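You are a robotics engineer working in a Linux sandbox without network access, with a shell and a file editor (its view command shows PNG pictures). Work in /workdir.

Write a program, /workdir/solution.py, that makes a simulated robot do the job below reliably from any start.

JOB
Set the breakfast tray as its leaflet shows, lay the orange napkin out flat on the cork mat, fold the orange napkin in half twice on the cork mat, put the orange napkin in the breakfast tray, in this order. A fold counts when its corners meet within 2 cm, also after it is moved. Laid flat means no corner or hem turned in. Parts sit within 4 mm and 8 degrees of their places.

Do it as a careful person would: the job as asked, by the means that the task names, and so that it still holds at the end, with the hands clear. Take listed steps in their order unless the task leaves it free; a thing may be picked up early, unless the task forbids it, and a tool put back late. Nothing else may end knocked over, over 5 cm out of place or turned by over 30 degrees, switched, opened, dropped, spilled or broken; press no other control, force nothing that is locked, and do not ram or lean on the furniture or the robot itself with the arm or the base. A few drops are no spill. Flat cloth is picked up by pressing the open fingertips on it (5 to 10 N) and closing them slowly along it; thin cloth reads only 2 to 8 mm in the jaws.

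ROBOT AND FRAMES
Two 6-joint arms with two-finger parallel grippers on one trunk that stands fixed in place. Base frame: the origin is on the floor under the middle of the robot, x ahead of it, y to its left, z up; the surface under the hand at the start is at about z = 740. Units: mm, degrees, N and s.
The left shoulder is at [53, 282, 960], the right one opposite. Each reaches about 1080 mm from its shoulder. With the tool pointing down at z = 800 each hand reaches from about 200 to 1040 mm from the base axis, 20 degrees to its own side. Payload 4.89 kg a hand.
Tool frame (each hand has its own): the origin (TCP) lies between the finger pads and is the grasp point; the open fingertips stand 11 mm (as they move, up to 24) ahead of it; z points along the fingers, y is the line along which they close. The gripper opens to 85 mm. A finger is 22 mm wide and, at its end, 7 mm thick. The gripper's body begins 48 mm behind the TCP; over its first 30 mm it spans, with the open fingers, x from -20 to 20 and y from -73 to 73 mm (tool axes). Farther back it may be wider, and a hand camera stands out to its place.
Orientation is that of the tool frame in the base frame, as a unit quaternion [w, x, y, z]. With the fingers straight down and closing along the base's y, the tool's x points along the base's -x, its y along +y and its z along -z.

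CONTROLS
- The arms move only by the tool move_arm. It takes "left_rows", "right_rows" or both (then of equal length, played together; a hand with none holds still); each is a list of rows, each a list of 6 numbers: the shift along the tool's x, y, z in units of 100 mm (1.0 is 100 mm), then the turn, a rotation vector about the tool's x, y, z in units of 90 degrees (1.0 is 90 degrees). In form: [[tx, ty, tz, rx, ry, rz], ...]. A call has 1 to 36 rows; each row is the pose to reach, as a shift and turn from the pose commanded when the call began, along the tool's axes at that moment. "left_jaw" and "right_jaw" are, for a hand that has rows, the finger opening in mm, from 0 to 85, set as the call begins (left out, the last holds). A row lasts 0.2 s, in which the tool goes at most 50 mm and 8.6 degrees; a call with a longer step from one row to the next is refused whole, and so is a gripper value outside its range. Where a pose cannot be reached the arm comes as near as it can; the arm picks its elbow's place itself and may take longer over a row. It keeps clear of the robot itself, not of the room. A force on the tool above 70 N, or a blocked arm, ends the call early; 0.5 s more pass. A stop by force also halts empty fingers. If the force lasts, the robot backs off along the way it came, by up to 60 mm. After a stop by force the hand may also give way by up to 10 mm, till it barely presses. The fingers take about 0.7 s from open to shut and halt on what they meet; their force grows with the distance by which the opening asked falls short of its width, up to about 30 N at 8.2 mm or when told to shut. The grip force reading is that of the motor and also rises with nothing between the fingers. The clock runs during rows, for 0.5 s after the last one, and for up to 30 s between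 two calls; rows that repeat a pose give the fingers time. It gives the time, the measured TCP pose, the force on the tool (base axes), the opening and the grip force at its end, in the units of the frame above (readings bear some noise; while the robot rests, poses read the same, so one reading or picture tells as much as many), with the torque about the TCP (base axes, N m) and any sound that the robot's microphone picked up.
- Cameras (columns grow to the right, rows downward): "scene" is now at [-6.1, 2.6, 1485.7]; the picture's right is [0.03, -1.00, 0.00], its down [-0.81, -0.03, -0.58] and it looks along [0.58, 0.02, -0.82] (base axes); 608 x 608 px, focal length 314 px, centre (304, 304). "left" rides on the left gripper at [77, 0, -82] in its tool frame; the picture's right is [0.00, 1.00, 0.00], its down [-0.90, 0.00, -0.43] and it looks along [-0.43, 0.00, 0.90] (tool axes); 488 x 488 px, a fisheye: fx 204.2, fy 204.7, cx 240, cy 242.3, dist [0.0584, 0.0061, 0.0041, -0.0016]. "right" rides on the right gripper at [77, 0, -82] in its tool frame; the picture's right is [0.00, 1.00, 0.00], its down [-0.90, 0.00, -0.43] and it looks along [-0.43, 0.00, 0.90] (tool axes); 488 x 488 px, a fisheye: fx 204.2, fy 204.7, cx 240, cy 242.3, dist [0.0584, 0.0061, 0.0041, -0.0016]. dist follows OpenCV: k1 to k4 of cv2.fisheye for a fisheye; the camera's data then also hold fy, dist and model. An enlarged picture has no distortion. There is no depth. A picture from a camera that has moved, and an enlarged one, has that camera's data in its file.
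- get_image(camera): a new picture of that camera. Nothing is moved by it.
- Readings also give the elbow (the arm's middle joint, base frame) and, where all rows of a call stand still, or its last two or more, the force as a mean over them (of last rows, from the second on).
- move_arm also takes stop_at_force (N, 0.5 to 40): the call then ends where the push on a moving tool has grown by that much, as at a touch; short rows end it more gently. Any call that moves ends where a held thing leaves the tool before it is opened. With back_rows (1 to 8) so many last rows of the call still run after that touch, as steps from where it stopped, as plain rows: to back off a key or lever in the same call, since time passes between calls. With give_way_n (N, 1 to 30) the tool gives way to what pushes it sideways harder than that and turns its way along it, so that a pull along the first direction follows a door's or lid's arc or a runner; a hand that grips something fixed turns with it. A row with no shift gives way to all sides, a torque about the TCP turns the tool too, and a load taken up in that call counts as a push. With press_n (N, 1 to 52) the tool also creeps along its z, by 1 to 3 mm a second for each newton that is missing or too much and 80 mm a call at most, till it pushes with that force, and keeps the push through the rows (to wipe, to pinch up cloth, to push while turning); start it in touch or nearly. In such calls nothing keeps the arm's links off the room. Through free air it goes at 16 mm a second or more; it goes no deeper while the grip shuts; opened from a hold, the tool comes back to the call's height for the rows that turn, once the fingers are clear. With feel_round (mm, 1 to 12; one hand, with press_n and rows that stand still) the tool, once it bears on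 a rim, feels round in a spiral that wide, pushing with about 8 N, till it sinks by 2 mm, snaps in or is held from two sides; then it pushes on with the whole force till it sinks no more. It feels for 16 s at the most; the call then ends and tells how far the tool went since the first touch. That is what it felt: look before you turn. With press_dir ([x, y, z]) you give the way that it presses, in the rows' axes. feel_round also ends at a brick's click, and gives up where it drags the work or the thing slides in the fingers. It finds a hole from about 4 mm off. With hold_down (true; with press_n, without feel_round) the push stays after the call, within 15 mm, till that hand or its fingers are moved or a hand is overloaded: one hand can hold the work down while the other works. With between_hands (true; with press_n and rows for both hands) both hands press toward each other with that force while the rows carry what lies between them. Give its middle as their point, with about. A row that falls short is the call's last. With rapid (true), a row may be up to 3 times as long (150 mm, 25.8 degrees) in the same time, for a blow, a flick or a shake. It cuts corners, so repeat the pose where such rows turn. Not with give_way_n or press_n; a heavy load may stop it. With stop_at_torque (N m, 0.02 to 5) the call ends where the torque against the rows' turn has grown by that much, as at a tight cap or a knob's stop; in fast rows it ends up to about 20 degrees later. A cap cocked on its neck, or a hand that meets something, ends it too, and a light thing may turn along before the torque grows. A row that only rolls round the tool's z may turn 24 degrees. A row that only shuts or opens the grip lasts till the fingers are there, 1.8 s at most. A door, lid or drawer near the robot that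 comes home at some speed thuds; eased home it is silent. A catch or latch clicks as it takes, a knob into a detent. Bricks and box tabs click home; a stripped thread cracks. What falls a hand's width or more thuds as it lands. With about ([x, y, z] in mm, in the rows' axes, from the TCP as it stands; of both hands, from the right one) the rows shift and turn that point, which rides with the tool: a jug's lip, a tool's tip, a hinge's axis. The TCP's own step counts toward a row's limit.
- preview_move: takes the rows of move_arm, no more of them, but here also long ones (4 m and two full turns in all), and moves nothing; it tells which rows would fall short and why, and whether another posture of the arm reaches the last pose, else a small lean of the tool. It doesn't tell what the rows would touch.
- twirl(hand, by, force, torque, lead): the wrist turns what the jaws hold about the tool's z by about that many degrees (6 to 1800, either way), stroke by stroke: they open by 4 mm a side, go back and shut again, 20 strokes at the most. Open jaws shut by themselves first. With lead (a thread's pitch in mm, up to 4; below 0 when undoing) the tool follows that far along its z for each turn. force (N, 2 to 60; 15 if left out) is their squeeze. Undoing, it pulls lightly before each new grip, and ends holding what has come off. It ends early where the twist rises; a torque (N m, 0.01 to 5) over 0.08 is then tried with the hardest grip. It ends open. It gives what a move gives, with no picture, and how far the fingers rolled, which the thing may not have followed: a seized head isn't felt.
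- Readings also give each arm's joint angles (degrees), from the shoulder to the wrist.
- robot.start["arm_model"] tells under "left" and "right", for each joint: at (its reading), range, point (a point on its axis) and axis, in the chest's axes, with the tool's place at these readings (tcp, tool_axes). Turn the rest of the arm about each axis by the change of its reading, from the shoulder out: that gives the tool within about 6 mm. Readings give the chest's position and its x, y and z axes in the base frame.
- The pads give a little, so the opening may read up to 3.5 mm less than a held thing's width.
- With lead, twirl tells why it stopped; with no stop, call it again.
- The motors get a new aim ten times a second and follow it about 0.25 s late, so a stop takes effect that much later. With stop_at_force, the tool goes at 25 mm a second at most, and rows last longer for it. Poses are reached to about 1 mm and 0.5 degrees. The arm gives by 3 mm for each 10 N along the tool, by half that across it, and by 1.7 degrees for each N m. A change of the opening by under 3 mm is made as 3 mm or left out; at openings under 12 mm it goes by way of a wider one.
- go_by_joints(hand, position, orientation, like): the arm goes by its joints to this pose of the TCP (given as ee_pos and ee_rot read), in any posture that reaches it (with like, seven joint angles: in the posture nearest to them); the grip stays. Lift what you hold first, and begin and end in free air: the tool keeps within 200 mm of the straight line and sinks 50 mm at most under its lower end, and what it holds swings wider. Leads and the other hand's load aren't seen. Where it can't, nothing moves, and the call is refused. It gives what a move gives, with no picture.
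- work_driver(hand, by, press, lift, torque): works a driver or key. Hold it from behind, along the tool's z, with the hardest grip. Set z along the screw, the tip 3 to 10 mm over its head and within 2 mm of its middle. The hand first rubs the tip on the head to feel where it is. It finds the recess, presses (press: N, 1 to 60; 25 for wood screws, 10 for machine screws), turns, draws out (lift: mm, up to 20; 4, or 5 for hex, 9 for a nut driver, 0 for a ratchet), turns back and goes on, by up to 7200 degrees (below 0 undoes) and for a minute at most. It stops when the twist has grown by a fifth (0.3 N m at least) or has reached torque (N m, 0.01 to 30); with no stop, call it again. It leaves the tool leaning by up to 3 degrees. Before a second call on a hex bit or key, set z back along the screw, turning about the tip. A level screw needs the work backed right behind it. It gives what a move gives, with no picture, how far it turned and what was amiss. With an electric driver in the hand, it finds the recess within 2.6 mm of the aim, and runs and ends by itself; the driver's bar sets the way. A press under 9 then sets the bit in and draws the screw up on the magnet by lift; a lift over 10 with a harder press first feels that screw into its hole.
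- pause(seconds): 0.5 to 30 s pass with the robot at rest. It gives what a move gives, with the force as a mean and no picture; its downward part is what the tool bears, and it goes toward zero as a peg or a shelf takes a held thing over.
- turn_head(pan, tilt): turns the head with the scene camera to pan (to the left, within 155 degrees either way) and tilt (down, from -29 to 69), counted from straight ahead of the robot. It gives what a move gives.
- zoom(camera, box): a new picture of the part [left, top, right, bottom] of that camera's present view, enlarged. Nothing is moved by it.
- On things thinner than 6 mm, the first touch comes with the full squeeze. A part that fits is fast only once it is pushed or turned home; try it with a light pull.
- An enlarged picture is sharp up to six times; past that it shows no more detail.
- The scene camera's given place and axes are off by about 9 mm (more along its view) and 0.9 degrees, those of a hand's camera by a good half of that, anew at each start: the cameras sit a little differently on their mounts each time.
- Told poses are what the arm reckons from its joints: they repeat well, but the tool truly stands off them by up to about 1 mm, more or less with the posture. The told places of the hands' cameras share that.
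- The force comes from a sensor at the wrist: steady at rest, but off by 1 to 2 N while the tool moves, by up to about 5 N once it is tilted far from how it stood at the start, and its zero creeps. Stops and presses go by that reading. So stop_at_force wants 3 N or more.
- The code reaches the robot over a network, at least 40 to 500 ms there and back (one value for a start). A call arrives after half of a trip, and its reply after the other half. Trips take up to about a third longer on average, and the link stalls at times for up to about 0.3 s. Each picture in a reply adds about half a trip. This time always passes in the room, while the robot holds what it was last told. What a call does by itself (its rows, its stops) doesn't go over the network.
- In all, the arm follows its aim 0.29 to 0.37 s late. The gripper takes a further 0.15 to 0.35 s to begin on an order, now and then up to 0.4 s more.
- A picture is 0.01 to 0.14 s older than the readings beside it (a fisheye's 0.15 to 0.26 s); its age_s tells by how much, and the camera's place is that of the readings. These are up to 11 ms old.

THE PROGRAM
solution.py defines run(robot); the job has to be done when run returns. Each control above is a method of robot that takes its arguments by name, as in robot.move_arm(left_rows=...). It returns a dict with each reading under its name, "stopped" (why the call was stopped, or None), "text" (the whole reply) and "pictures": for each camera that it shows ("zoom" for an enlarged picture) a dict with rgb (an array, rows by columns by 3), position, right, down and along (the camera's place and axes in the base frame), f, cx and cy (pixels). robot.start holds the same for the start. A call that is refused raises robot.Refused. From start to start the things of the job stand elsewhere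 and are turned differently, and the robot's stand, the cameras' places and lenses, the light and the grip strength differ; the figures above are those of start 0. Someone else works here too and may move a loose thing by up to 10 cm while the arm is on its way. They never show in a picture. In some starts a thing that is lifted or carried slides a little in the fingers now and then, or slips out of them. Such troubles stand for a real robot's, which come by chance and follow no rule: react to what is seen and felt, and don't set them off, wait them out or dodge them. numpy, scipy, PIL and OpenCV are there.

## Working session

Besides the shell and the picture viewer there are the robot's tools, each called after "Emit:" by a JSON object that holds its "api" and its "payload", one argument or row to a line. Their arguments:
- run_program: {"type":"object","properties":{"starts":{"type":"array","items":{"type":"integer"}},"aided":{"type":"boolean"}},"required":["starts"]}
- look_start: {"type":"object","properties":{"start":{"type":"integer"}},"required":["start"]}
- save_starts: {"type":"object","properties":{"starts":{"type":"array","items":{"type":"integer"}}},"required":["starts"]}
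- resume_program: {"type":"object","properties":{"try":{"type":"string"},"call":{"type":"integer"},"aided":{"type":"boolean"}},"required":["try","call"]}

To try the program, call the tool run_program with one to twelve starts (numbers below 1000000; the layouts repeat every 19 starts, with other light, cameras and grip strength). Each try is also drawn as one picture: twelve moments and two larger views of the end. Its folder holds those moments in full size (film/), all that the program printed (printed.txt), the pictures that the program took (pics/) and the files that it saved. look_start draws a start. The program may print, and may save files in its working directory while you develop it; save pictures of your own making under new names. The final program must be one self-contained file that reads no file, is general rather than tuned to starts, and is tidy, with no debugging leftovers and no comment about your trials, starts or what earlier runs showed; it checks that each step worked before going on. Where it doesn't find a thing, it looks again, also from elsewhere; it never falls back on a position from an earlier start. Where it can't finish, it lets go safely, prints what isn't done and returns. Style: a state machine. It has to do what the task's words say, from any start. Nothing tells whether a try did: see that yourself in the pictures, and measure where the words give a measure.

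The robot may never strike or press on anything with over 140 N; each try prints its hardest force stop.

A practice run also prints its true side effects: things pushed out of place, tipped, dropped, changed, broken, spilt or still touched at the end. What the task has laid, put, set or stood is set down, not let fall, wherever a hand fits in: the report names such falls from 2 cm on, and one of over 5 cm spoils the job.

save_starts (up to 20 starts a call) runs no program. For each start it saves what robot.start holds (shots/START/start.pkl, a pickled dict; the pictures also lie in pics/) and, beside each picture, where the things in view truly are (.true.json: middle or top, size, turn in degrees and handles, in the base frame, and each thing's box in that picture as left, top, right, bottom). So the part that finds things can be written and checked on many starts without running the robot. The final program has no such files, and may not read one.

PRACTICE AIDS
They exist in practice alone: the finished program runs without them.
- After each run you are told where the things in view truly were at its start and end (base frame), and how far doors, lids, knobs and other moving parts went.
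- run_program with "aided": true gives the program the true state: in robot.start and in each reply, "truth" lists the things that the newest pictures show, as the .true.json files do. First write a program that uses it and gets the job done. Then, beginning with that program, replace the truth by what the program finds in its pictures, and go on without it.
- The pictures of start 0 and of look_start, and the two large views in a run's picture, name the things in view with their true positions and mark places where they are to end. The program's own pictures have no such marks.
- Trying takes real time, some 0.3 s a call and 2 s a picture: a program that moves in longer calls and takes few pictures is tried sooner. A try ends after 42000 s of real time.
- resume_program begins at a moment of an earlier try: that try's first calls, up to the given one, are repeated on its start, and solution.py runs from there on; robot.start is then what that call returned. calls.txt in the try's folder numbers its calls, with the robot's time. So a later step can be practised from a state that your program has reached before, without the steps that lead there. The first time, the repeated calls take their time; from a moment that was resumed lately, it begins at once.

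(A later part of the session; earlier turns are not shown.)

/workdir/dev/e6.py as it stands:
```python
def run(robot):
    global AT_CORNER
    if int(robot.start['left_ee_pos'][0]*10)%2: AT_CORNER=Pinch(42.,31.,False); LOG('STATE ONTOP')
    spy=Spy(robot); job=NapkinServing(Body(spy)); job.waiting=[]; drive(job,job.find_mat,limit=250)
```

```bash
cd /workdir; cat dev/p7_napkin.py
```

```text
PINCH_OPENING = 52.0
PINCH_FORCE = 7.0

# depth: how far inside the cloth's outline the middle of the open fingers comes down.
# sweep: the inner finger stays put while the outer one sweeps all layers into the jaws.
Pinch = namedtuple("Pinch", "opening depth sweep")
ON_TOP = Pinch(42.0, 0.0, False)
AT_CORNER = Pinch(52.0, 20.0, False)
AT_EDGE = Pinch(52.0, 20.0, False)
ALL_LAYERS_AT_EDGE = Pinch(40.0, 15.5, True)
ALL_LAYERS_AT_CORNER = Pinch(48.0, 19.5, True)

HEM_INSET = 40.0
RIDGE = 16.0
LOWER_HALF_EXTRA = 8.0
FLAP_OVERSHOOT = 3.0


def gathered(pinch):
    """How much of the cloth lies beyond the hold that a pinch gives."""
    return pinch.depth + pinch.opening / 2


def turned_to(yaw, closing):
    """The hand's heading nearest to `yaw` at which its fingers close along the bearing `closing`."""
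    return yaw + wrap(closing - 90.0 - yaw, 180.0)


class ClothHandling(TraySetting):
    """The moves by which the hands watch, pinch, carry and lay the napkin."""

    def __init__(self, body):
        super().__init__(body)
        self.holds = {}

    def effort(self, tips):
        """How awkward it is to have the fingertips at {hand: place}."""
        cost = sum(strain(hand, tip) ** 2 / 50 + 0.01 * norm(tip - shoulder(hand)) for hand, tip in tips.items())
        if len(tips) == 2:
            outward = bearing(sum(unit(tip - shoulder(hand)) for hand, tip in tips.items()))
            cost += 4 * (wrap(bearing(tips["left"] - tips["right"]) - outward - 90) / 45) ** 8
        return cost

    def share_out(self, items, place=lambda item: item):
        """Gives one or two items to the hands that reach their places best."""
        options = [dict(zip(hands, items)) for hands in itertools.permutations(SIDE, len(items))]
        return min(options, key=lambda option: self.effort({hand: place(option[hand]) for hand in option}))

    def best_hand(self, *places):
        return min((hand for hand in SIDE if hand not in self.holds),
                   key=lambda hand: sum(self.effort({hand: place}) for place in places))

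    def approach(self, goals, jaws):
        """Brings hands to their goals, once an idle hand is out of their way."""
        idle = {hand: self.parking(hand) for hand in SIDE if hand not in goals and hand not in self.holds}
        return (self.body.travel({**idle, **goals}, HOVER_Z, jaws=jaws, settle=2)
                or all(self.body.travel(group, HOVER_Z, settle=2) for group in (idle, goals) if group))

    def watch(self, around, half):
        """The napkin as a free hand sees it from above, or None."""
        hand = self.best_hand(around)
        yaw = bearing(around - shoulder(hand))
        self.approach({hand: camera_over(hand, at_height(around, TABLE_Z + 1.2 * half), yaw)}, 85)
        return find_cloth(self.body.zoom(hand, circle(around, half)), around, 1.3 * half)

    def surface(self, point):
        return at_height(point, MAT_Z if self.mat.outside_by(point) < 0
                         else TRAY_FLOOR_Z if self.tray.outside_by(point) < 0 else TABLE_Z)

    def pinch(self, corners, kind, look=False):
        """Pinches the cloth at {hand: corner}; tells whether every hand has got it."""
        body, opening = self.body, kind.opening
        sweep, steps = (opening / 2, 3) if kind.sweep else (0.0, 1)

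        def hold(hand, further=0.0):
            corner = corners[hand]
            easy = bearing(corner.tip - shoulder(hand))
            if len(corners) == 2:
                easy += 0.7 * wrap(bearing(SIDE[hand] * (corners["right"].tip - corners["left"].tip)) - easy)
            tip = self.surface(corner.tip + (kind.depth + further) * heading(corner.inward))
            return Hold(tip, turned_to(easy, corner.inward))

        def pose(hand, height):
            down = leaning(hand, hold(hand), opening, level_tips=True)
            outer_finger_down = spin(heading(corners[hand].inward - 90), 1.5 * kind.sweep)
            return within_reach(hand, Pose(down.p + (height + 11 * abs(down.R[2, 0])) * UP, outer_finger_down @ down.R))

        if not self.approach({hand: pose(hand, 110 if look else 45) for hand in corners}, opening):
            return False
        if look:
            views = {hand: find_cloth(body.zoom(hand, circle(corner.tip, 65)), corner.tip, 90)
                     for hand, corner in corners.items()}
            corners = {hand: cloth and cloth.same_corner(corners[hand]) for hand, cloth in views.items()}
        if not (all(corners.values()) and body.move({hand: [pose(hand, 5)] for hand in corners}, speed=120)):
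            return False
        body.stay(corners, 3, press_n=PINCH_FORCE)
        for jaws in np.linspace(opening, 0, steps + 1)[1:]:
            body.nudge({hand: sweep / steps * heading(corner.inward) for hand, corner in corners.items()},
                       3, jaws, press_n=PINCH_FORCE)
        self.holds.update({hand: hold(hand, sweep) for hand in corners})
        return self.gripping()

    def gripping(self):
        return all(self.body.opening(hand) > 0.4 for hand in self.holds)

    def carry(self, stages, speed=200.0):
        """Takes the holding hands through [{hand: hold}]; tells whether they still have the cloth."""
        paths = {hand: [] for hand in self.holds}
        for stage in stages:
            count = 1 + int(max(max(norm(stage[hand].tip - hold.tip) / (speed * ROW_SECONDS),
                                    abs(stage[hand].yaw - hold.yaw) / ROW_TURN) for hand, hold in self.holds.items()))
            for hand, hold in self.holds.items():
                steps = zip(*(np.linspace(now, then, count + 1) for now, then in zip(hold, stage[hand])))
                paths[hand] += [leaning(hand, Hold(*step)) for step in steps][1:]
            self.holds = dict(stage)
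        return self.body.move(paths, speed=245) and self.gripping()

    def lifted(self, height):
        return {hand: Hold(at_height(hold.tip, MAT_Z + height), hold.yaw) for hand, hold in self.holds.items()}

    def release(self, hands=SIDE):
        """Lowers the hands that still carry cloth, opens them, and lifts them off."""
        body = self.body
        hands = [hand for hand in hands if self.holds.pop(hand, None)]
        drops = {hand: MAT_Z + 50 - body.pose(hand).p[2] for hand in hands if body.opening(hand) > 0.4}
        if any(drop < -10 for drop in drops.values()):
            body.move({hand: [within_reach(hand, body.shifted(hand, drop * UP))] for hand, drop in drops.items()}, 150)
        if hands:
            body.stay(hands, 2, jaws=PINCH_OPENING)
            body.move({hand: [body.raised(hand, HOVER_Z - 50)] for hand in hands}, speed=100)

    def stroke(self, starts, ways, length, height, opening):
        """Brushes the cloth with the fingers from {hand: hold} along {hand: bearing}, just clear of it."""
        def pose(hand, along):
            tip, yaw = starts[hand]
            hold = Hold(at_height(tip + along * heading(ways[hand]), MAT_Z + height), yaw)
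            pose = leaning(hand, hold, opening)
            return Pose(pose.p + np.abs(pose.R[2, :2]) @ (11, opening / 2 + 7) * UP, pose.R)

        self.body.move({hand: [pose(hand, 0), pose(hand, length)] for hand in starts}, speed=50)

    def abreast(self, middle, way, width):
        """The places of the holding hands on either side of `middle`, across the bearing `way`."""
        if len(self.holds) == 1:
            return dict.fromkeys(self.holds, middle)
        return self.share_out([middle + side * width / 2 * heading(way + 90.0) for side in (-1, 1)])

    def lay_effort(self, tail, way, width, length, drag):
        ends = self.abreast(tail + length * heading(way), way, width)
        starts = {hand: tip + (length + 15) * UP - (length + drag) * heading(way) for hand, tip in ends.items()}
        local = self.mat.local(np.array([*ends.values(), *starts.values()]))
        astray = np.maximum(np.maximum((-195, -185) - local, local - (210, 400)), 0)
        return self.effort(ends) + self.effort(starts) / 2 + np.sum(astray ** 2) / 10

    def plan_lay(self, width, length, drag, worker):
        """Where to leave the cloth's tail for the worker hand, and which way to draw it."""
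        def cost(option):
            tail, way = option
            ends = self.abreast(tail + length * heading(way), way, width)
            tails = tail + np.outer((-30, 110), heading(way))
            widest = self.mat.local(tail + 0.5 * length * heading(way))
            return (self.lay_effort(tail, way, width, length, drag)
                    + 3 * self.effort({**ends, worker: tail}) + 0.05 * norm(tail - self.mat.centre)
                    + 5 * np.maximum(self.mat.outside_by(tails), 0).sum() + np.sum(np.minimum(widest + 50, 0) ** 2) / 5)

        spots = itertools.product(range(-120, 151, 30), repeat=2)
        return min(((self.mat.point(*spot, MAT_Z), self.mat.yaw + turn)
                    for spot in spots for turn in range(0, 360, 15)), key=cost)

    def tauten(self):
        """Draws the hands apart till they feel the cloth between them; tells how much width that gained."""
        apart = unit(self.holds["left"].tip - self.holds["right"].tip)

        def wider(by):
            return {hand: Hold(tip + by / 2 * SIDE[hand] * apart, yaw) for hand, (tip, yaw) in self.holds.items()}

        def span():
            return (self.body.fingertips("left") - self.body.fingertips("right")) @ apart

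        before = span()
        self.body.move({hand: [leaning(hand, hold)] for hand, hold in wider(90).items()}, speed=8, stop_at_force=3.5)
        gain = span() - before - 5
        self.holds = wider(gain)
        return gain

    def lay(self, tail, way, width, length, drag, slack=False, by_corners=False):
        """Lets the held cloth hang free, then draws it along `way` while lowering it."""
        def stage(back, height, yaws):
            middle = tail + (length - back) * heading(way)
            return {hand: Hold(middle + width / 2 * side + height * UP, yaws[hand]) for hand, side in sides.items()}

        head = tail + length * heading(way)
        sides = {hand: unit(tip - head) for hand, tip in self.abreast(head, way, width).items()}
        if len(sides) == 1:
            hanging = {hand: turned_to(bearing(head - shoulder(hand)), way) for hand in sides}
        else:
            turn = wrap(bearing(sides["left"]) - bearing(self.holds["left"].tip - self.holds["right"].tip))
            hanging = {hand: hold.yaw + turn for hand, hold in self.holds.items()}
        lying = hanging
        if by_corners:
            hanging = {hand: turned_to(yaw, way) for hand, yaw in hanging.items()}
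            lying = {hand: turned_to(yaw, bearing(sides[hand] + heading(way))) for hand, yaw in hanging.items()}
        if not (self.carry([self.lifted(0.7 * length)]) and self.carry([stage(length + drag, length + 20, hanging)] * 5)):
            return False
        if slack:
            width += self.tauten()
        return (self.carry([stage(length + drag, length + 20, hanging), stage(length - 20 + 0.5 * drag, length - 25, hanging),
                            stage(0.5 * drag, 25, lying)], 130)
                and self.carry([stage(15, 15, lying), stage(0, 6, lying), stage(0, 6, lying)], 80))


class NapkinSpreading(ClothHandling):
    """States that lay the napkin out flat on the mat."""

    def __init__(self, body):
        super().__init__(body)
        self.cloth = self.expected = self.tail = None

    def find_napkin(self):
        tries = self.attempt("find the napkin", 8)
        self.release()
        cloth = self.watch(self.mat.point(0, (260, 0, -300, 400)[tries % 4], MAT_Z), 300)
        if cloth is None:
            return self.find_napkin
        self.expected = cloth.centre
        return self.inspect_napkin

    def inspect_napkin(self):
        self.attempt("lay the napkin out flat", 24)
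        self.release()
        self.cloth = cloth = self.watch(self.expected, 250)
        if cloth is None:
            return self.find_napkin
        self.expected, moved = cloth.centre, norm(cloth.centre - self.expected)
        if moved > 80:
            return self.inspect_napkin
        whole = (NAPKIN_SIDE - 11, NAPKIN_SIDE + 11)
        if cloth.measures(whole, whole, 9) and self.mat.outside_by(cloth.outline).max() < -3:
            return self.fold_once
        return self.take_hem if cloth.area > 0.7 * NAPKIN_SIDE ** 2 and cloth.hems() else self.take_heap

    def take_heap(self):
        hand = self.best_hand(self.cloth.centre)
        middle = Corner(self.cloth.centre, bearing(self.cloth.centre - shoulder(hand)) + 90)
        return self.draw_out if self.pinch({hand: middle}, ON_TOP) else self.inspect_napkin

    def draw_out(self):
        """Hangs the napkin from one hand and lays it out long; a corner ends up as its tail."""
        length = 1.41 * NAPKIN_SIDE - gathered(AT_CORNER)
        (holder,), (worker,) = self.holds, set(SIDE) - set(self.holds)
        tail, way = self.plan_lay(0, length, 100, worker)
        self.expected = tail + 200 * heading(way)
        if not self.lay(tail, way, 0, length, 100):
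            return self.inspect_napkin
        self.cloth = self.watch(tail + 80 * heading(way), 200)
        if self.cloth is None:
            return self.inspect_napkin
        self.tail = self.cloth.farthest_corner(-heading(way))
        return self.take_edge if norm(self.tail.tip - self.holds[holder].tip) > length - 40 else self.take_tail

    def take_tail(self):
        self.attempt("get hold of a corner of the napkin", 20)
        self.release()
        got = self.pinch({self.best_hand(self.tail.tip): self.tail}, AT_CORNER, look=True)
        return self.draw_out if got else self.inspect_napkin

    def take_edge(self):
        """With a corner held, hangs the napkin askew from a far edge, so that the next corner trails."""
        cloth, hand = self.cloth, self.best_hand(self.tail.tip)
        runs = {way: cloth.straight_run(self.tail, way) for way in (-1, 1)}
        way = max(runs, key=runs.get)
        edge = cloth.corner((self.tail.index + way * max(runs[way] - 30, 65)) % len(cloth.outline))
        if not self.pinch({hand: Corner(edge.tip + 14 * heading(edge.inward), edge.inward + 90)}, ON_TOP):
            return self.inspect_napkin
        width = norm(level(self.holds["left"].tip - self.holds["right"].tip)) - 20
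        tail, way = self.plan_lay(width, 0.8 * NAPKIN_SIDE, 70, hand)
        self.expected = tail + 140 * heading(way)
        if not self.lay(tail, way, width, 0.8 * NAPKIN_SIDE, 70, slack=True):
            return self.inspect_napkin
        self.release([hand])
        self.cloth = self.watch(tail + 30 * heading(way), 190)
        if self.cloth and self.pinch({hand: self.cloth.farthest_corner(-heading(way))}, AT_CORNER, look=True):
            inset = gathered(AT_CORNER) / 1.5
            self.spread(NAPKIN_SIDE - 2 * inset - 25, NAPKIN_SIDE - inset, by_corners=True)
        return self.inspect_napkin

    def take_hem(self):
        options = [self.share_out([self.cloth.edge(side, HEM_INSET) for side in (hem, hem[::-1])], lambda edge: edge.tip)
                   for hem in self.cloth.hems()]
        edges = min(options, key=lambda option: self.effort({hand: option[hand].tip for hand in option}))
        if self.pinch(edges, AT_EDGE):
            self.spread(norm(edges["left"].tip - edges["right"].tip) - 8, NAPKIN_SIDE - gathered(AT_EDGE))
        return self.inspect_napkin

    def spread(self, width, length, by_corners=False):
        """Lays the napkin square on the mat by the side that the hands hold, and brushes that side out."""
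        self.expected = middle = self.mat.point(-15, 0, MAT_Z)
        lays = [(middle - NAPKIN_SIDE / 2 * heading(way), way, width, length, 60)
                for way in self.mat.yaw + np.arange(0, 360, 90)]
        lay = min(lays, key=lambda lay: self.lay_effort(*lay))
        if self.lay(*lay, slack=True, by_corners=by_corners):
            holds, self.holds = self.holds, {}
            self.body.stay(holds, jaws=PINCH_OPENING)
            ways = {hand: bearing(hold.tip - middle) if by_corners else lay[1] for hand, hold in holds.items()}
            self.stroke(holds, ways, 75, 2.5, PINCH_OPENING)


class NapkinServing(NapkinSpreading):
    """States that fold the napkin and put it in the tray."""

    def __init__(self, body):
        super().__init__(body)
        self.closed_side = None

    def fold_once(self):
        """Pinches up both ends of the fold line, and lays the two hanging halves down on each other."""
        middles = self.cloth.sides().mean(1)
        ends = min((self.share_out(line) for line in (middles[0::2], middles[1::2])), key=self.effort)
        across = ends["left"] - ends["right"]
        inset, half = 7.0, NAPKIN_SIDE / 2

        def cost(lay):
            crease = lay[0] + half * heading(lay[1])
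            overhang = self.mat.outside_by(Slab((half, NAPKIN_SIDE, 0), *(lay[0] + crease)[:2] / 2, lay[1]).vertices())
            return (self.lay_effort(*lay) + 4 * self.effort({"right": crease}) + 30 * max(overhang.max() + 15, 0)
                    + 0.3 * abs(self.tray.local(crease)[0]) + 1000 * max(heading(lay[1]) @ self.tray.left, 0))

        forward = self.mat.yaw + 90 * round(wrap(bearing(across) - 90 - self.mat.yaw) / 90)
        lay = min(((self.mat.point(*spot, MAT_Z), way, norm(across) - 2 * inset, half - RIDGE, 70)
                   for spot in itertools.product(range(-160, 161, 20), repeat=2) for way in (forward, forward + 180)),
                  key=cost)
        tail, way = lay[:2]
        closing = way + wrap(bearing(across) - 90 - way, 180.0)
        grips = {hand: Corner(end - SIDE[hand] * inset * unit(across) - LOWER_HALF_EXTRA / 2 * heading(closing), closing)
                 for hand, end in ends.items()}
        if not (self.pinch(grips, ON_TOP) and self.lay(*lay)):
            return self.inspect_napkin
        self.release()
        self.closed_side, self.expected = heading(way), tail + half / 2 * heading(way)
        self.cloth = self.watch(self.expected, 210)
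        folded = self.cloth and self.cloth.measures((half - 9, half + 6), (NAPKIN_SIDE - 11, NAPKIN_SIDE + 14), 12)
        return self.fold_twice if folded else self.inspect_napkin

    def fold_twice(self):
        """Takes one end of the folded strip by its middle, and turns it over onto the other end."""
        ends = sorted(self.cloth.sides(), key=lambda side: norm(side[1] - side[0]))[:2]
        ends = [side[np.argsort(side @ self.closed_side)] for side in ends]
        first, last = sorted((self.cloth.edge(side, 68) for side in ends),
                             key=lambda edge: (self.tray.left + 0.3 * self.tray.ahead) @ edge.tip)
        goal = last.tip + (gathered(ALL_LAYERS_AT_EDGE) - FLAP_OVERSHOOT) * heading(last.inward)
        hand = self.best_hand(first.tip, goal)
        if not self.pinch({hand: first}, ALL_LAYERS_AT_EDGE):
            return self.inspect_napkin
        start, yaw = self.holds[hand]
        arc = [{hand: Hold(start + share * (goal - start) + height * UP, yaw)}
               for share, height in ((0.08, 30), (0.35, 95), (0.6, 100), (0.8, 60), (0.95, 25), (1, 8), (1, 8))]
        if not (self.carry(arc[:1], 100) and self.carry(arc[1:4], 100) and self.carry(arc[4:], 80)):
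            return self.inspect_napkin
        self.release()
        self.closed_side = unit(self.closed_side + heading(last.inward))
        self.expected = last.tip + NAPKIN_SIDE / 4 * heading(last.inward)
        self.flatten(hand, min(self.cloth.frame(), key=lambda corner: corner @ self.closed_side))
        return self.check_square

    def flatten(self, hand, corner):
        """Brushes the loose corners outward with shut fingers, and presses them down."""
        out = bearing(-self.closed_side)
        start = Hold(corner - 70 * heading(out), turned_to(bearing(corner - shoulder(hand)), out))
        self.body.travel({hand: leaning(hand, Hold(start.tip + 35 * UP, start.yaw))}, HOVER_Z - 50, jaws=0)
        self.stroke({hand: start}, {hand: out}, 63, 6, 0)
        self.body.stay([hand], 8, press_n=PINCH_FORCE)
        self.body.move({hand: [self.body.raised(hand, HOVER_Z - 70)]}, speed=60)

    def is_square(self):
        side = (NAPKIN_SIDE / 2 - 12, NAPKIN_SIDE / 2 + 12)
        return self.cloth is not None and self.cloth.measures(side, side, 16)

    def check_square(self):
        self.cloth = self.watch(self.expected, 160)
        return self.serve if self.is_square() else self.inspect_napkin

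    def serve(self):
        """Draws the folded napkin by its closed corner, low over the rim and into the tray."""
        self.attempt("put the napkin in the tray", 6)
        frame = self.cloth.frame()
        out = unit(max(frame, key=lambda corner: corner @ self.closed_side) - frame.mean(0))
        tip = frame.mean(0) + out * ((self.cloth.outline - frame.mean(0)) @ out).max()
        if self.pinch({"right": Corner(tip, bearing(-out))}, ALL_LAYERS_AT_CORNER):
            start, yaw = self.holds["right"]
            final_yaw = yaw + wrap(self.tray.yaw - 90 - bearing(out))
            stages = [{"right": Hold(self.tray.point(0, left, MAT_Z + height), final_yaw)}
                      for left, height in ((270, 45), (120, 45), (40, 40), (-30, 12))
                      if left < max(self.tray.local(start)[1] - 50, 0)]
            if self.carry([self.lifted(20)], 100) and self.carry(stages, 80):
                self.closed_side = -self.tray.left
            self.expected = at_height(self.body.pose("right").p - 65 * self.closed_side, TRAY_FLOOR_Z)
        self.release()
        return self.check_served

    def check_served(self):
        self.cloth = self.watch(self.expected, 160)
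        if not self.is_square():
            return self.inspect_napkin
        return self.serve if self.tray.outside_by(self.cloth.outline).max() > 0 else None
```

```bash
cd /workdir; ./mk p1_base.py p2_see.py p3_parts.py p4_cloth.py p5_body.py p6_tray.py p7_napkin.py dbg.py e6.py; ls runs | tail -12; cat dev/dbg.py; cat sm.py
```

```text
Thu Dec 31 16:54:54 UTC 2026
017_start0
018_start0
019_start0
020_start0
021_start0
021_start1
021_start10
021_start11
021_start14
021_start17
021_start2
021_start5

# ---- dev logging
import time, pickle, traceback
np.set_printoptions(precision=1, suppress=True, linewidth=200)
T0=time.time()
def LOG(*a):
    with open('log.txt','a') as f: print(*a,file=f)
class Spy:
    def __init__(s,r):
        s._r=r; s.start=r.start; s.Refused=r.Refused; s.n=0; s.truth=r.start.get('truth'); s.t=0; s.npic=0
        if 'left_ee_pos' not in s.start: s.start=s.pause(seconds=0.5)
    def thing(s,n,key='centre'): return next((t for t in s.truth or [] if t['name']==n and key in t),None)
    def __getattr__(s,name):
        def call(**k):
            r=getattr(s._r,name)(**k); s.n+=1; s.t=r.get('time_s',s.t)
            if r.get('truth'): s.truth=r['truth']
            m=f"  [{s.n} {s.t}s r{time.time()-T0:.0f}] {name} "+' '.join(f"{a.replace('left','l').replace('right','r')}={len(v) if a.endswith('rows') else (round(v,1) if isinstance(v,float) else v)}" for a,v in k.items() if a!='box')
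            for h in SIDE:
                if h+'_rows' in k and h+'_ee_pos' in r: m+=f" | {h[0]} {r[h+'_ee_pos']} o{r[h+'_opening']} g{r[h+'_gripper_force']} F{r[h+'_ft_force']}"
            if r['pictures']: s.npic+=1; m+=f' PIC{s.npic}'
            for l in r['text'].split('\n'):
                if not l.startswith(('time_s','left_','right_','chest','head','left joints','right joints','taken')) and 'has an f' not in l and l.strip(): m+='\n     TEXT '+l[:200]
            t=s.thing('orange napkin')
            if t and t.get('own_corners')!=s.__dict__.get('last'):
                s.last=t.get('own_corners'); m+=f"\n     nap {[[int(v) for v in c] for c in t['own_corners']]} {t.get('lies_open')} {t.get('top_z')}"
            LOG(m); return r
        return call
def traced(name,fmt=str):
    f=globals()[name]
    def g(*a,**k):
        r=f(*a,**k); LOG('    ->',name,fmt(r)); return r
    globals()[name]=g
traced('find_things',lambda r:[(t.kind,np.round(t.foot,1).tolist()) for t in r]); traced('triangulate'); traced('paleness')
traced('refine_slab',lambda r:(np.round(r[0].place,2).tolist(),round(r[1],2)))
def _cal(r):
    pickle.dump((r[0],r[1].place,r[2].place),open('cal.pkl','wb')); return ({k:np.round(v,3).tolist() for k,v in r[0].items()},np.round(r[1].place,2).tolist(),np.round(r[2].place,2).tolist(),round(r[3],2))
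traced('calibrate',_cal)
def drive(job,state,until=(),limit=1e9):
    try:
        while state is not None and state.__name__ not in until and job.body.robot.t<limit:
            LOG('STATE',state.__name__); STATE[0]=state.__name__; n=state.__name__; state=state()
            if n.startswith(('fold_once','check_s','inspect')) and job.cloth is not None: report(job,n)
    except Exception:
        LOG(traceback.format_exc()); print(traceback.format_exc()[-200:])
    return state

NPIC=[0]; STATE=['']
_fc=find_cloth
def find_cloth(view,around,half):
    cl=_fc(view,around,half); im=view.rgb.copy(); NPIC[0]+=1
    if cl:
        for c in cl.corners():
            a,b=np.int32(view.project(np.array([c.tip,c.tip-12*heading(c.inward)])))
            cv2.line(im,a,b,(0,255,0),2); cv2.putText(im,'%d'%c.angle,b,0,.6,(255,255,255),2)
        LOG('    -> cloth',NPIC[0],'area %.3f'%(cl.area/NAPKIN_SIDE**2),[(np.round(c.tip[:2]).tolist(),int(c.angle)) for c in cl.corners()] if half>100 else '')
    cv2.putText(im,STATE[0],(5,480),0,.8,(255,255,0),2)
    cv2.imwrite('c%02d%s.jpg'%(NPIC[0],'w' if half>100 else 'h'),im[...,::-1]); return cl

def snap(job,p,r=60):
    v=job.body.zoom('scene',circle(p,r)); NPIC[0]+=1; cv2.imwrite('c%02ds.jpg'%NPIC[0],v.rgb[...,::-1])
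def report(job,what):
    t=job.body.robot.thing('orange napkin'); cl=job.cloth; f=cl.frame()
    m=f"RESULT {what} sides {norm(f-np.roll(f,1,0))} gaps {np.array([cl.gap_to(p) for p in f])}"
    if t:
        C=np.array(t['own_corners']); m+=f" | open {t['lies_open']} top {t['top_z']} z {C[:,2]} d01,12,23,30,02,13 {np.array([norm(C[a]-C[b]) for a,b in ((0,1),(1,2),(2,3),(3,0),(0,2),(1,3))])}"
    LOG(m)
_st=ClothHandling.stroke
def _stroke(job,starts,*a):
    if len(starts)==2:
        for h in starts:
            v=job.body.zoom(h,circle(starts[h].tip,60)); NPIC[0]+=1; cv2.imwrite('c%02dr.jpg'%NPIC[0],v.rgb[...,::-1])
    return _st(job,starts,*a)
ClothHandling.stroke=_stroke
_tt=ClothHandling.tauten
def _tauten(job):
    g=_tt(job); LOG('    -> TAUT gain %.0f span %.0f'%(g,norm(job.holds['left'].tip-job.holds['right'].tip)),job.body.readings['left_ft_force'],job.body.readings['right_ft_force']); return g
ClothHandling.tauten=_tauten
import sys,glob,re
# compact story of each try: states, pinch readings, openness
for d in sorted(glob.glob('runs/%s_*'%sys.argv[1]),key=lambda d:int(re.findall(r'start(\d+)',d)[0])):
    o=[]; op=''; last=''
    for l in open(d+'/log.txt'):
        if l.startswith('STATE'): o.append((op and '(%s)'%op[1:])+' '+l.split()[1]); op=''
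        elif 'jaw=0.0' in l and 'press_n' in l:
            if min(map(float,re.findall(r' o(-?[\d.]+)',l)))<1: o.append('[miss]')
        elif l.startswith('     nap'): op=l.split()[-2]
        elif l.startswith('RESULT') and 'd01' in l and 'inspect' not in l:
            v=sorted(map(float,l.rsplit('[',1)[1].strip(']\n').split())); o.append('{%.0f,%.0f}'%(v[0],v[1]) if 'once' in l else '{%.0f}'%v[-1])
        elif 'TEXT' in l and ('left the' in l or 'reach' in l or 'short' in l or 'stopped' in l.lower()): o.append('!'+('L' if 'left the' in l else 'R' if 'reach' in l else 'S'))
        elif 'Error' in l or 'Stuck' in l: o.append(l.strip()[:80])
        if l.startswith('  ['): last=l.split(']')[0]
    print(d[5:],last,''.join(o).replace('inspect_napkin','INS').replace('take_','').replace('draw_out','draw').replace(' find_mat','').replace(' find_tray','').replace(' calibrate_cameras','').replace('_napkin','').replace('_part',''))
```

```bash
cd /workdir; cat dev/p1_base.py dev/p5_body.py dev/p4_cloth.py
```

```text
"""Sets the breakfast tray, then spreads, folds and serves the napkin.

Lengths are in mm, angles in degrees, and places in the robot's base frame.
"""
import itertools
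from collections import Counter, namedtuple

import cv2
import numpy as np
from scipy.optimize import least_squares
from scipy.spatial.transform import Rotation

UP = np.array([0.0, 0.0, 1.0])
SIDE = {"left": 1, "right": -1}

TABLE_Z = 740.0
MAT_SIZE = (380.0, 380.0, 3.0)
TRAY_SIZE = (240.0, 330.0, 24.0)
MAT_Z = TABLE_Z + MAT_SIZE[2]
TRAY_FLOOR_Z = TABLE_Z + 6.0

Pose = namedtuple("Pose", "p R")
Hold = namedtuple("Hold", "tip yaw")


# ---------------------------------------------------------------- geometry

def vec(*values):
    return np.array(values, float)


def norm(v):
    return np.linalg.norm(v, axis=-1)


def unit(v):
    return v / np.maximum(norm(v), 1e-9)[..., None]


def at_height(p, z):
    return vec(p[0], p[1], z)


def level(v):
    return at_height(v, 0.0)


def heading(angle):
    a = np.radians(angle)
    return np.stack([np.cos(a), np.sin(a), np.zeros_like(a)], -1)


def bearing(v):
    return np.degrees(np.arctan2(v[..., 1], v[..., 0]))


def wrap(angle, period=360.0):
    return (angle + period / 2) % period - period / 2


def spin(axis, angle):
    return Rotation.from_rotvec(unit(axis) * np.radians(angle)).as_matrix()


def tool_down(yaw):
    """Fingers straight down, closing across the heading `yaw`, with the camera behind."""
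    return spin(UP, yaw) @ np.diag([-1.0, 1.0, -1.0])


def circle(centre, radius, count=24):
    return centre + radius * heading(np.arange(count) * 360.0 / count)


class Slab:
    """A box that lies on the table; `ahead` and `left` are its own axes."""

    def __init__(self, size, x, y, yaw):
        self.size, self.place, self.yaw = size, vec(x, y, yaw), yaw
        self.centre = vec(x, y, TABLE_Z)
        self.ahead, self.left = heading(yaw), heading(yaw + 90.0)

    def point(self, ahead, left, z=TABLE_Z):
        return at_height(self.centre + ahead * self.ahead + left * self.left, z)

    def local(self, points):
        return (points - self.centre) @ np.column_stack([self.ahead, self.left])

    def outside_by(self, points):
        return (np.abs(self.local(points)) - vec(*self.size[:2]) / 2).max(-1)

    def vertices(self):
        a, b, h = self.size
        return np.array([self.point(i * a / 2, j * b / 2, TABLE_Z + k * h)
                         for i in (-1, 1) for j in (-1, 1) for k in (0, 1)])


# ----------------------------------------------------------------- cameras

class View:
    """A picture with its camera; `error` (shift, turn) corrects the camera's told place."""

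    def __init__(self, picture, error=(0.0,) * 6):
        self.picture, self.rgb = picture, picture["rgb"]
        told = np.column_stack([picture["right"], picture["down"], picture["along"]])
        self.position = picture["position"] + told @ error[:3]
        self.axes = told @ Rotation.from_rotvec(np.radians(error[3:])).as_matrix()
        self.focal = vec(picture["f"], picture.get("fy", picture["f"]))
        self.middle = vec(picture["cx"], picture["cy"])
        self.dist = picture.get("dist")

    def _bent(self, angle):
        return angle * np.polyval(np.r_[self.dist[::-1], 1.0], angle ** 2)

    def project(self, points):
        q = (points - self.position) @ self.axes
        if self.dist is None:
            return self.middle + self.focal * q[..., :2] / np.maximum(q[..., 2:], 1.0)
        angle = np.arctan2(norm(q[..., :2]), q[..., 2])
        return self.middle + self.focal * unit(q[..., :2]) * self._bent(angle)[..., None]

    def slopes(self, pixels):
        q = (pixels - self.middle) / self.focal
        if self.dist is None:
            return q
        angles = np.linspace(0.0, 1.5, 300)
        return unit(q) * np.tan(np.interp(norm(q), self._bent(angles), angles))[..., None]

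    def on_plane(self, pixels, z):
        rays = self.slopes(pixels) @ self.axes[:, :2].T + self.axes[:, 2]
        return self.position + rays * ((z - self.position[2]) / rays[..., 2:])

    def pixels_per_mm(self, z):
        """The scale, in the picture's middle, of things at this height."""
        return self.focal[0] * self.axes[2, 2] / (z - self.position[2])

    def holds(self, pixels, margin=2):
        return np.all((pixels >= margin) & (pixels < len(self.rgb) - margin), -1)

    def shows(self, points, margin=2):
        return self.holds(self.project(points), margin)

    def sample(self, image, points):
        return sample(image, self.project(points))

    def zoom_box(self, points):
        """The square of this view whose enlargement frames the points most tightly."""
        size = len(self.rgb)
        wanted = self.slopes(np.clip(self.project(points), 1, size - 1))
        centres = np.arange(8, size, 6)
        x, y, half = (g.ravel() for g in np.meshgrid(centres, centres, np.arange(20, size // 2, 5)))
        fits = (np.minimum(x, y) >= half) & (np.maximum(x, y) + half <= size)
        boxes = np.column_stack([x - half, y - half, x + half, y + half])[fits]
        corners = self.slopes(boxes[:, [[0, 1], [2, 1], [0, 3], [2, 3]]])
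        low, high = corners.min(1), corners.max(1)
        centre, span = (low + high) / 2, (high - low).max(1) / 2
        needed = np.maximum(wanted.max(0) - centre, centre - wanted.min(0)).max(1)
        return boxes[np.argmin(span + 20 * np.maximum(needed - span, 0))].tolist()


def sample(image, pixels):
    grid = np.float32(pixels if pixels.ndim == 3 else pixels[None])
    values = cv2.remap(image, grid[..., 0], grid[..., 1], cv2.INTER_LINEAR)
    return values if pixels.ndim == 3 else values[0]


class Plan:
    """A square grid on a level plane, to look at a picture from straight above."""

    def __init__(self, centre, half, step=1.0):
        self.origin, self.step = centre - vec(half, half, 0), step
        cells = np.arange(int(2 * half / step) + 1)
        self.points = self.point(np.stack(np.meshgrid(cells, cells), -1))

    def point(self, cells):
        return self.origin + self.step * (np.asarray(cells, float) @ np.eye(2, 3))


# ------------------------------------------------------------------- robot

ROW_SECONDS = 0.2
ROW_TURN = 8.0
CALL_ROWS = 36
TRAVEL_SPEED = 230.0
JOINT_RANGE = vec((-165, 165), (-90, 107), (16, 162), (-60, 268), (25, 155), (-170, 170))


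def shoulder(hand):
    return vec(60.0, 420.0 * SIDE[hand], 960.0)


def tip_length(opening):
    """How far the fingertips stand ahead of the TCP."""
    return np.sqrt(57.15 ** 2 - (opening / 2 - 5.8) ** 2) - 32.8


def joint_angles(hand, pose):
    """The arm's angles for a pose with the elbow up, or None beyond its reach."""
    upper, fore, offset, knuckle, tool = 425.0, 392.0, 134.0, 100.0, 242.0
    x, z = pose.R[:, 0], pose.R[:, 2]
    wrist = pose.p - tool * z - shoulder(hand)
    if norm(wrist[:2]) < offset + 5:
        return None
    swing = bearing(wrist) + SIDE[hand] * np.degrees(np.arcsin(offset / norm(wrist[:2])))
    out, hinge = heading(swing), heading(swing + 90.0)
    link = unit(np.cross(z, hinge))
    joint = wrist - knuckle * link
    bend = ((joint @ out) ** 2 + joint[2] ** 2 - upper ** 2 - fore ** 2) / (2 * upper * fore)
    if abs(bend) > 1:
        return None
    elbow = np.arccos(bend)
    lift = np.arctan2(joint @ out, joint[2]) - np.arctan2(fore * np.sin(elbow), upper + fore * bend)
    pitch = lift + elbow + np.arctan2(link[2], link @ out)
    roll = SIDE[hand] * np.arctan2(np.cross(link, x) @ z, -link @ x)
    return np.r_[-SIDE[hand] * swing, np.degrees([lift, elbow, pitch, np.arccos(z @ hinge), roll])]


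def reaches(hand, pose):
    angles = joint_angles(hand, pose)
    return angles is not None and bool(np.all((angles > JOINT_RANGE[:, 0]) & (angles < JOINT_RANGE[:, 1])))


def within_reach(hand, pose):
    """The pose, shifted toward a comfortable distance from the shoulder as far as needed."""
    easy = at_height(shoulder(hand) + 550 * unit(level(pose.p - shoulder(hand))), pose.p[2])
    shifted = (Pose(pose.p + share * (easy - pose.p), pose.R) for share in np.linspace(0, 1, 60))
    return next((option for option in shifted if reaches(hand, option)), pose)


def strain(hand, tip):
    """How far a place for the fingertips lies outside the hand's easy reach."""
    arm = tip + 250 * UP - shoulder(hand)
    return max(0.0, norm(arm) - 860, 340 - norm(level(arm)))


def leaning(hand, hold, opening=0.0, level_tips=False):
    """The most upright pose that brings the fingertips to `hold`."""
    outward = bearing(hold.tip - shoulder(hand))
    yaw = np.clip(hold.yaw, *(outward + 10 * SIDE[hand] + vec(-158, 158)))
    if level_tips:
        outward += wrap(yaw - outward, 180.0)
    turns = (spin(heading(outward - 90), lean) @ tool_down(yaw) for lean in sorted(range(-20, 76, 2), key=abs))
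    poses = [Pose(hold.tip - tip_length(opening) * R[:, 2], R) for R in turns]
    return next((pose for pose in poses if reaches(hand, pose)), None) or within_reach(hand, poses[30])


def between(a, b, share):
    turn = Rotation.from_matrix(a.R.T @ b.R).as_rotvec()
    return Pose(a.p + share * (b.p - a.p), a.R @ Rotation.from_rotvec(share * turn).as_matrix())


def turn_between(a, b):
    return np.degrees(Rotation.from_matrix(a.R.T @ b.R).magnitude())


def yaw_of(pose):
    return bearing(pose.R[:, 1]) - 90.0


class Body:
    """The robot's arms and cameras, in base-frame poses."""

    def __init__(self, robot):
        self.robot, self.readings = robot, robot.start
        self.errors = {camera: np.zeros(6) for camera in ("scene", *SIDE)}
        self.full_views = {}

    def pose(self, hand):
        w, x, y, z = self.readings[hand + "_ee_rot"]
        return Pose(vec(*self.readings[hand + "_ee_pos"]), Rotation.from_quat([x, y, z, w]).as_matrix())

    def opening(self, hand):
        return self.readings[hand + "_opening"]

    def fingertips(self, hand):
        pose = self.pose(hand)
        return pose.p + tip_length(self.opening(hand)) * pose.R[:, 2]

    def shifted(self, hand, shift):
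        pose = self.pose(hand)
        return Pose(pose.p + shift, pose.R)

    def raised(self, hand, z):
        return within_reach(hand, self.shifted(hand, max(z - self.pose(hand).p[2], 0) * UP))

    def _call(self, rows, jaws, **options):
        for hand in rows:
            options[hand + "_rows"] = np.asarray(rows[hand]).tolist()
            if jaws is not None:
                options[hand + "_jaw"] = float(jaws)
        self.readings = self.robot.move_arm(**options)
        return self.readings["stopped"] is None

    def nudge(self, shifts, rows=1, jaws=None, **options):
        """Shifts hands by {hand: vector} from where they were last told to be."""
        ends = {hand: np.r_[shift @ self.pose(hand).R / 100, 0, 0, 0] for hand, shift in shifts.items()}
        return self._call({hand: np.linspace(0, end, rows + 1)[1:] for hand, end in ends.items()}, jaws, **options)

    def stay(self, hands, rows=1, jaws=None, **options):
        return self.nudge(dict.fromkeys(hands, np.zeros(3)), rows, jaws, **options)

    def move(self, paths, speed=TRAVEL_SPEED, jaws=None, settle=0, **options):
        """Takes hands through {hand: [poses]} in step with each other; tells whether they arrived."""
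        steps = [{hand: self.pose(hand) for hand in paths}]
        for k in range(max(map(len, paths.values()))):
            legs = {hand: (steps[-1][hand], path[min(k, len(path) - 1)]) for hand, path in paths.items()}
            count = max(max(norm(b.p - a.p) / (speed * ROW_SECONDS), turn_between(a, b) / ROW_TURN)
                        for a, b in legs.values())
            steps += [{hand: between(*leg, share) for hand, leg in legs.items()}
                      for share in np.linspace(0, 1, int(count) + 2)[1:]]
        steps = steps[1:] + steps[-1:] * settle
        while steps:
            rows = {hand: self._rows(hand, [step[hand] for step in steps[:CALL_ROWS]]) for hand in paths}
            count = min(map(len, rows.values()))
            if not self._call({hand: rows[hand][:count] for hand in paths}, jaws, **options):
                return False
            if any(norm(self.pose(hand).p - aim.p) > 12 for hand, aim in steps[count - 1].items()):
                return False
            steps, jaws = steps[count - 1:] if count < len(steps) else [], None
        return True

    def _rows(self, hand, poses):
        """The poses as rows, up to where their turn nears half a revolution."""
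        now = self.pose(hand)
        rows = (np.r_[(pose.p - now.p) @ now.R / 100, Rotation.from_matrix(now.R.T @ pose.R).as_rotvec() * 2 / np.pi]
                for pose in poses)
        return list(itertools.takewhile(lambda row: norm(row[3:]) < 1.9, rows))

    def route(self, hand, goal, height):
        """A way to `goal` that stays above `height` and turns the wrist through its middle."""
        start = self.raised(hand, height)
        over = within_reach(hand, Pose(at_height(goal.p, max(height, goal.p[2])), goal.R))
        middle = (start.p + over.p) / 2
        outward = bearing(middle - shoulder(hand)) + 12 * SIDE[hand]
        yaws = [wrap(yaw_of(pose) - outward) for pose in (start, over)]
        halfway = (Pose(middle, tool_down(outward + np.mean(yaws))) if abs(yaws[0] - yaws[1]) > 150
                   else between(start, over, 0.5))
        return [start, within_reach(hand, halfway), over, goal]

    def travel(self, goals, height, **options):
        return self.move({hand: self.route(hand, goal, height) for hand, goal in goals.items()}, **options)

    def turn_head(self, pan, tilt):
        self.readings = self.robot.turn_head(pan=float(pan), tilt=float(tilt))
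        self.full_views.pop("scene", None)

    def look(self, camera):
        picture = self.robot.get_image(camera=camera)["pictures"][camera]
        self.full_views[camera] = picture, self.pose(camera) if camera in SIDE else None
        return View(picture, self.errors[camera])

    def zoom(self, camera, points):
        """An enlarged view that frames the points."""
        if camera not in self.full_views:
            self.look(camera)
        picture, then = self.full_views[camera]
        if then is not None:
            now = self.pose(camera)
            points = then.p + (points - now.p) @ now.R @ then.R.T
        box = View(picture, self.errors[camera]).zoom_box(points)
        return View(self.robot.zoom(camera=camera, box=box)["pictures"]["zoom"], self.errors[camera])


def camera_over(hand, point, yaw):
    """The pose, at the point's height, that puts the hand's camera straight above the point."""
    return within_reach(hand, Pose(point + 77.0 * heading(yaw), tool_down(yaw)))



# ------------------------------------------------------------------ napkin

NAPKIN_SIDE = 292.0

# inward: the bearing that halves the corner's angle; index: its place on the outline.
Corner = namedtuple("Corner", "tip inward angle index", defaults=(180.0, 0))


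class Cloth:
    """The napkin's outline on the mat's level, as points 1 mm apart that run anticlockwise."""

    def __init__(self, outline):
        closed = np.vstack([outline, outline[:1]])
        if cv2.contourArea(np.float32(outline[:, :2]), oriented=True) < 0:
            closed = closed[::-1]
        along = np.r_[0, np.cumsum(norm(np.diff(closed, axis=0)))]
        self.outline = np.column_stack([np.interp(np.arange(along[-1]), along, c) for c in closed.T])
        flat = np.float32(self.outline[:, :2])
        moments = cv2.moments(flat)
        self.area = moments["m00"]
        self.centre = vec(moments["m10"] / self.area, moments["m01"] / self.area, outline[0, 2])

    def stretch(self, index, first, last):
        return self.outline[(index + np.linspace(first, last, abs(last - first) + 1).astype(int)) % len(self.outline)]

    def bends(self, span=24):
        """The inner angle at each point of the outline."""
        before, after = (np.roll(self.outline, k, axis=0) - self.outline for k in (span, -span))
        return (bearing(before) - bearing(after)) % 360

    def corner(self, index):
        tip = self.outline[index]
        sides = [unit(self.stretch(index, 22 * k, 40 * k).mean(0) - self.stretch(index, 4 * k, 22 * k).mean(0))
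                 for k in (-1, 1)]
        inward = unit(np.cross(UP, sides[1] - sides[0]))
        near = self.stretch(index, -10, 10)
        tip = tip + inward * ((near - tip) @ inward).min()
        return Corner(tip, bearing(inward), np.degrees(np.arccos(sides[0] @ sides[1])), index)

    def corners(self, widest=125):
        bends = self.bends()
        sharpest = np.min([np.roll(bends, k) for k in range(-18, 19)], axis=0)
        return [self.corner(index) for index in np.flatnonzero((bends == sharpest) & (bends < widest))]

    def farthest_corner(self, direction):
        """The corner that stands out most that way; sharp ones count as farther."""
        return self.corner(int(np.argmax(self.outline @ direction - 0.4 * np.maximum(self.bends(), 95))))

    def same_corner(self, corner):
        """This outline's match for a corner, or a point of an edge, seen in another picture."""
        offsets = self.outline - corner.tip
        out = -offsets @ heading(corner.inward) - 0.4 * np.abs(offsets @ heading(corner.inward + 90))
        near = norm(offsets) < 25
        return self.corner(int(np.argmax(np.where(near, out, -np.inf)))) if near.any() else None

    def frame(self):
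        """The corners, in turn, where the straight parts of a four-sided outline would meet."""
        yaw = cv2.minAreaRect(np.float32(self.outline[:, :2]))[2]
        marks = sorted(int(np.argmax(self.outline @ heading(yaw + turn))) for turn in (45, 135, 225, 315))
        lines = []
        for mark, length in zip(marks, np.diff(marks, append=marks[0] + len(self.outline))):
            side = self.stretch(mark, int(0.12 * length), int(0.88 * length) + 2)
            dx, dy, x, y = cv2.fitLine(np.float32(side[:, :2]), cv2.DIST_L1, 0, 0.01, 0.01).ravel()
            lines.append(vec(-dy, dx, dy * x - dx * y))
        crossings = np.cross(np.roll(lines, 1, axis=0), lines)
        return np.array([at_height(p / (p[2] or 1e-9), self.centre[2]) for p in crossings])

    def gap_to(self, point):
        return norm(self.outline - point).min()

    def sides(self):
        frame = self.frame()
        return np.stack([frame, np.roll(frame, -1, axis=0)], 1)

    def measures(self, short, long, bluntness):
        """Whether the outline is a rectangle with sides in these ranges and no corner cut off by more."""
        frame = self.frame()
        lengths = np.sort(norm(frame - np.roll(frame, 1, axis=0)))
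        return (short[0] < lengths[0] and lengths[1] < short[1] and long[0] < lengths[2] and lengths[3] < long[1]
                and abs(norm(frame[0] - frame[2]) - norm(frame[1] - frame[3])) < 20
                and max(map(self.gap_to, frame)) < bluntness
                and self.area > 0.96 * cv2.contourArea(np.float32(frame[:, :2])))

    def edge(self, side, along):
        """The point of a side that lies `along` from its first end, as a place to pinch."""
        point, across = side[0] + along * unit(side[1] - side[0]), bearing(side[1] - side[0]) + 90.0
        inward = bearing(self.centre - side.mean(0))
        return Corner(self.outline[np.argmin(norm(self.outline - point))], inward + wrap(across - inward, 180.0))

    def hems(self):
        """The sides that run straight for the napkin's whole length."""
        return [side for side in self.sides() if abs(norm(side[1] - side[0]) - NAPKIN_SIDE) < 22
                and max(map(self.gap_to, np.linspace(*side, 9)[1:-1])) < 8]

    def straight_run(self, corner, way):
        """How far the outline runs on from a corner before it turns again."""
        ahead = np.roll(self.bends(), -corner.index)[way * np.arange(45, 130)]
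        return 45 + int(np.argmin(ahead)) if ahead.min() < 150 else 130


def find_cloth(view, around, half):
    """The largest orange patch within `half` of a place, or None."""
    plan = Plan(around, half, half / 500)
    mask = view.sample(255 * Colours(view.rgb).mask(-5, 24.5, 0.28), plan.points) > 127
    mask = cv2.morphologyEx(np.uint8(mask), cv2.MORPH_CLOSE, disc(2))
    found = outlines(cv2.morphologyEx(mask, cv2.MORPH_OPEN, disc(2)))
    if not found or cv2.contourArea(found[0]) * plan.step ** 2 < 400:
        return None
    return Cloth(plan.point(found[0][::4, 0]))
```

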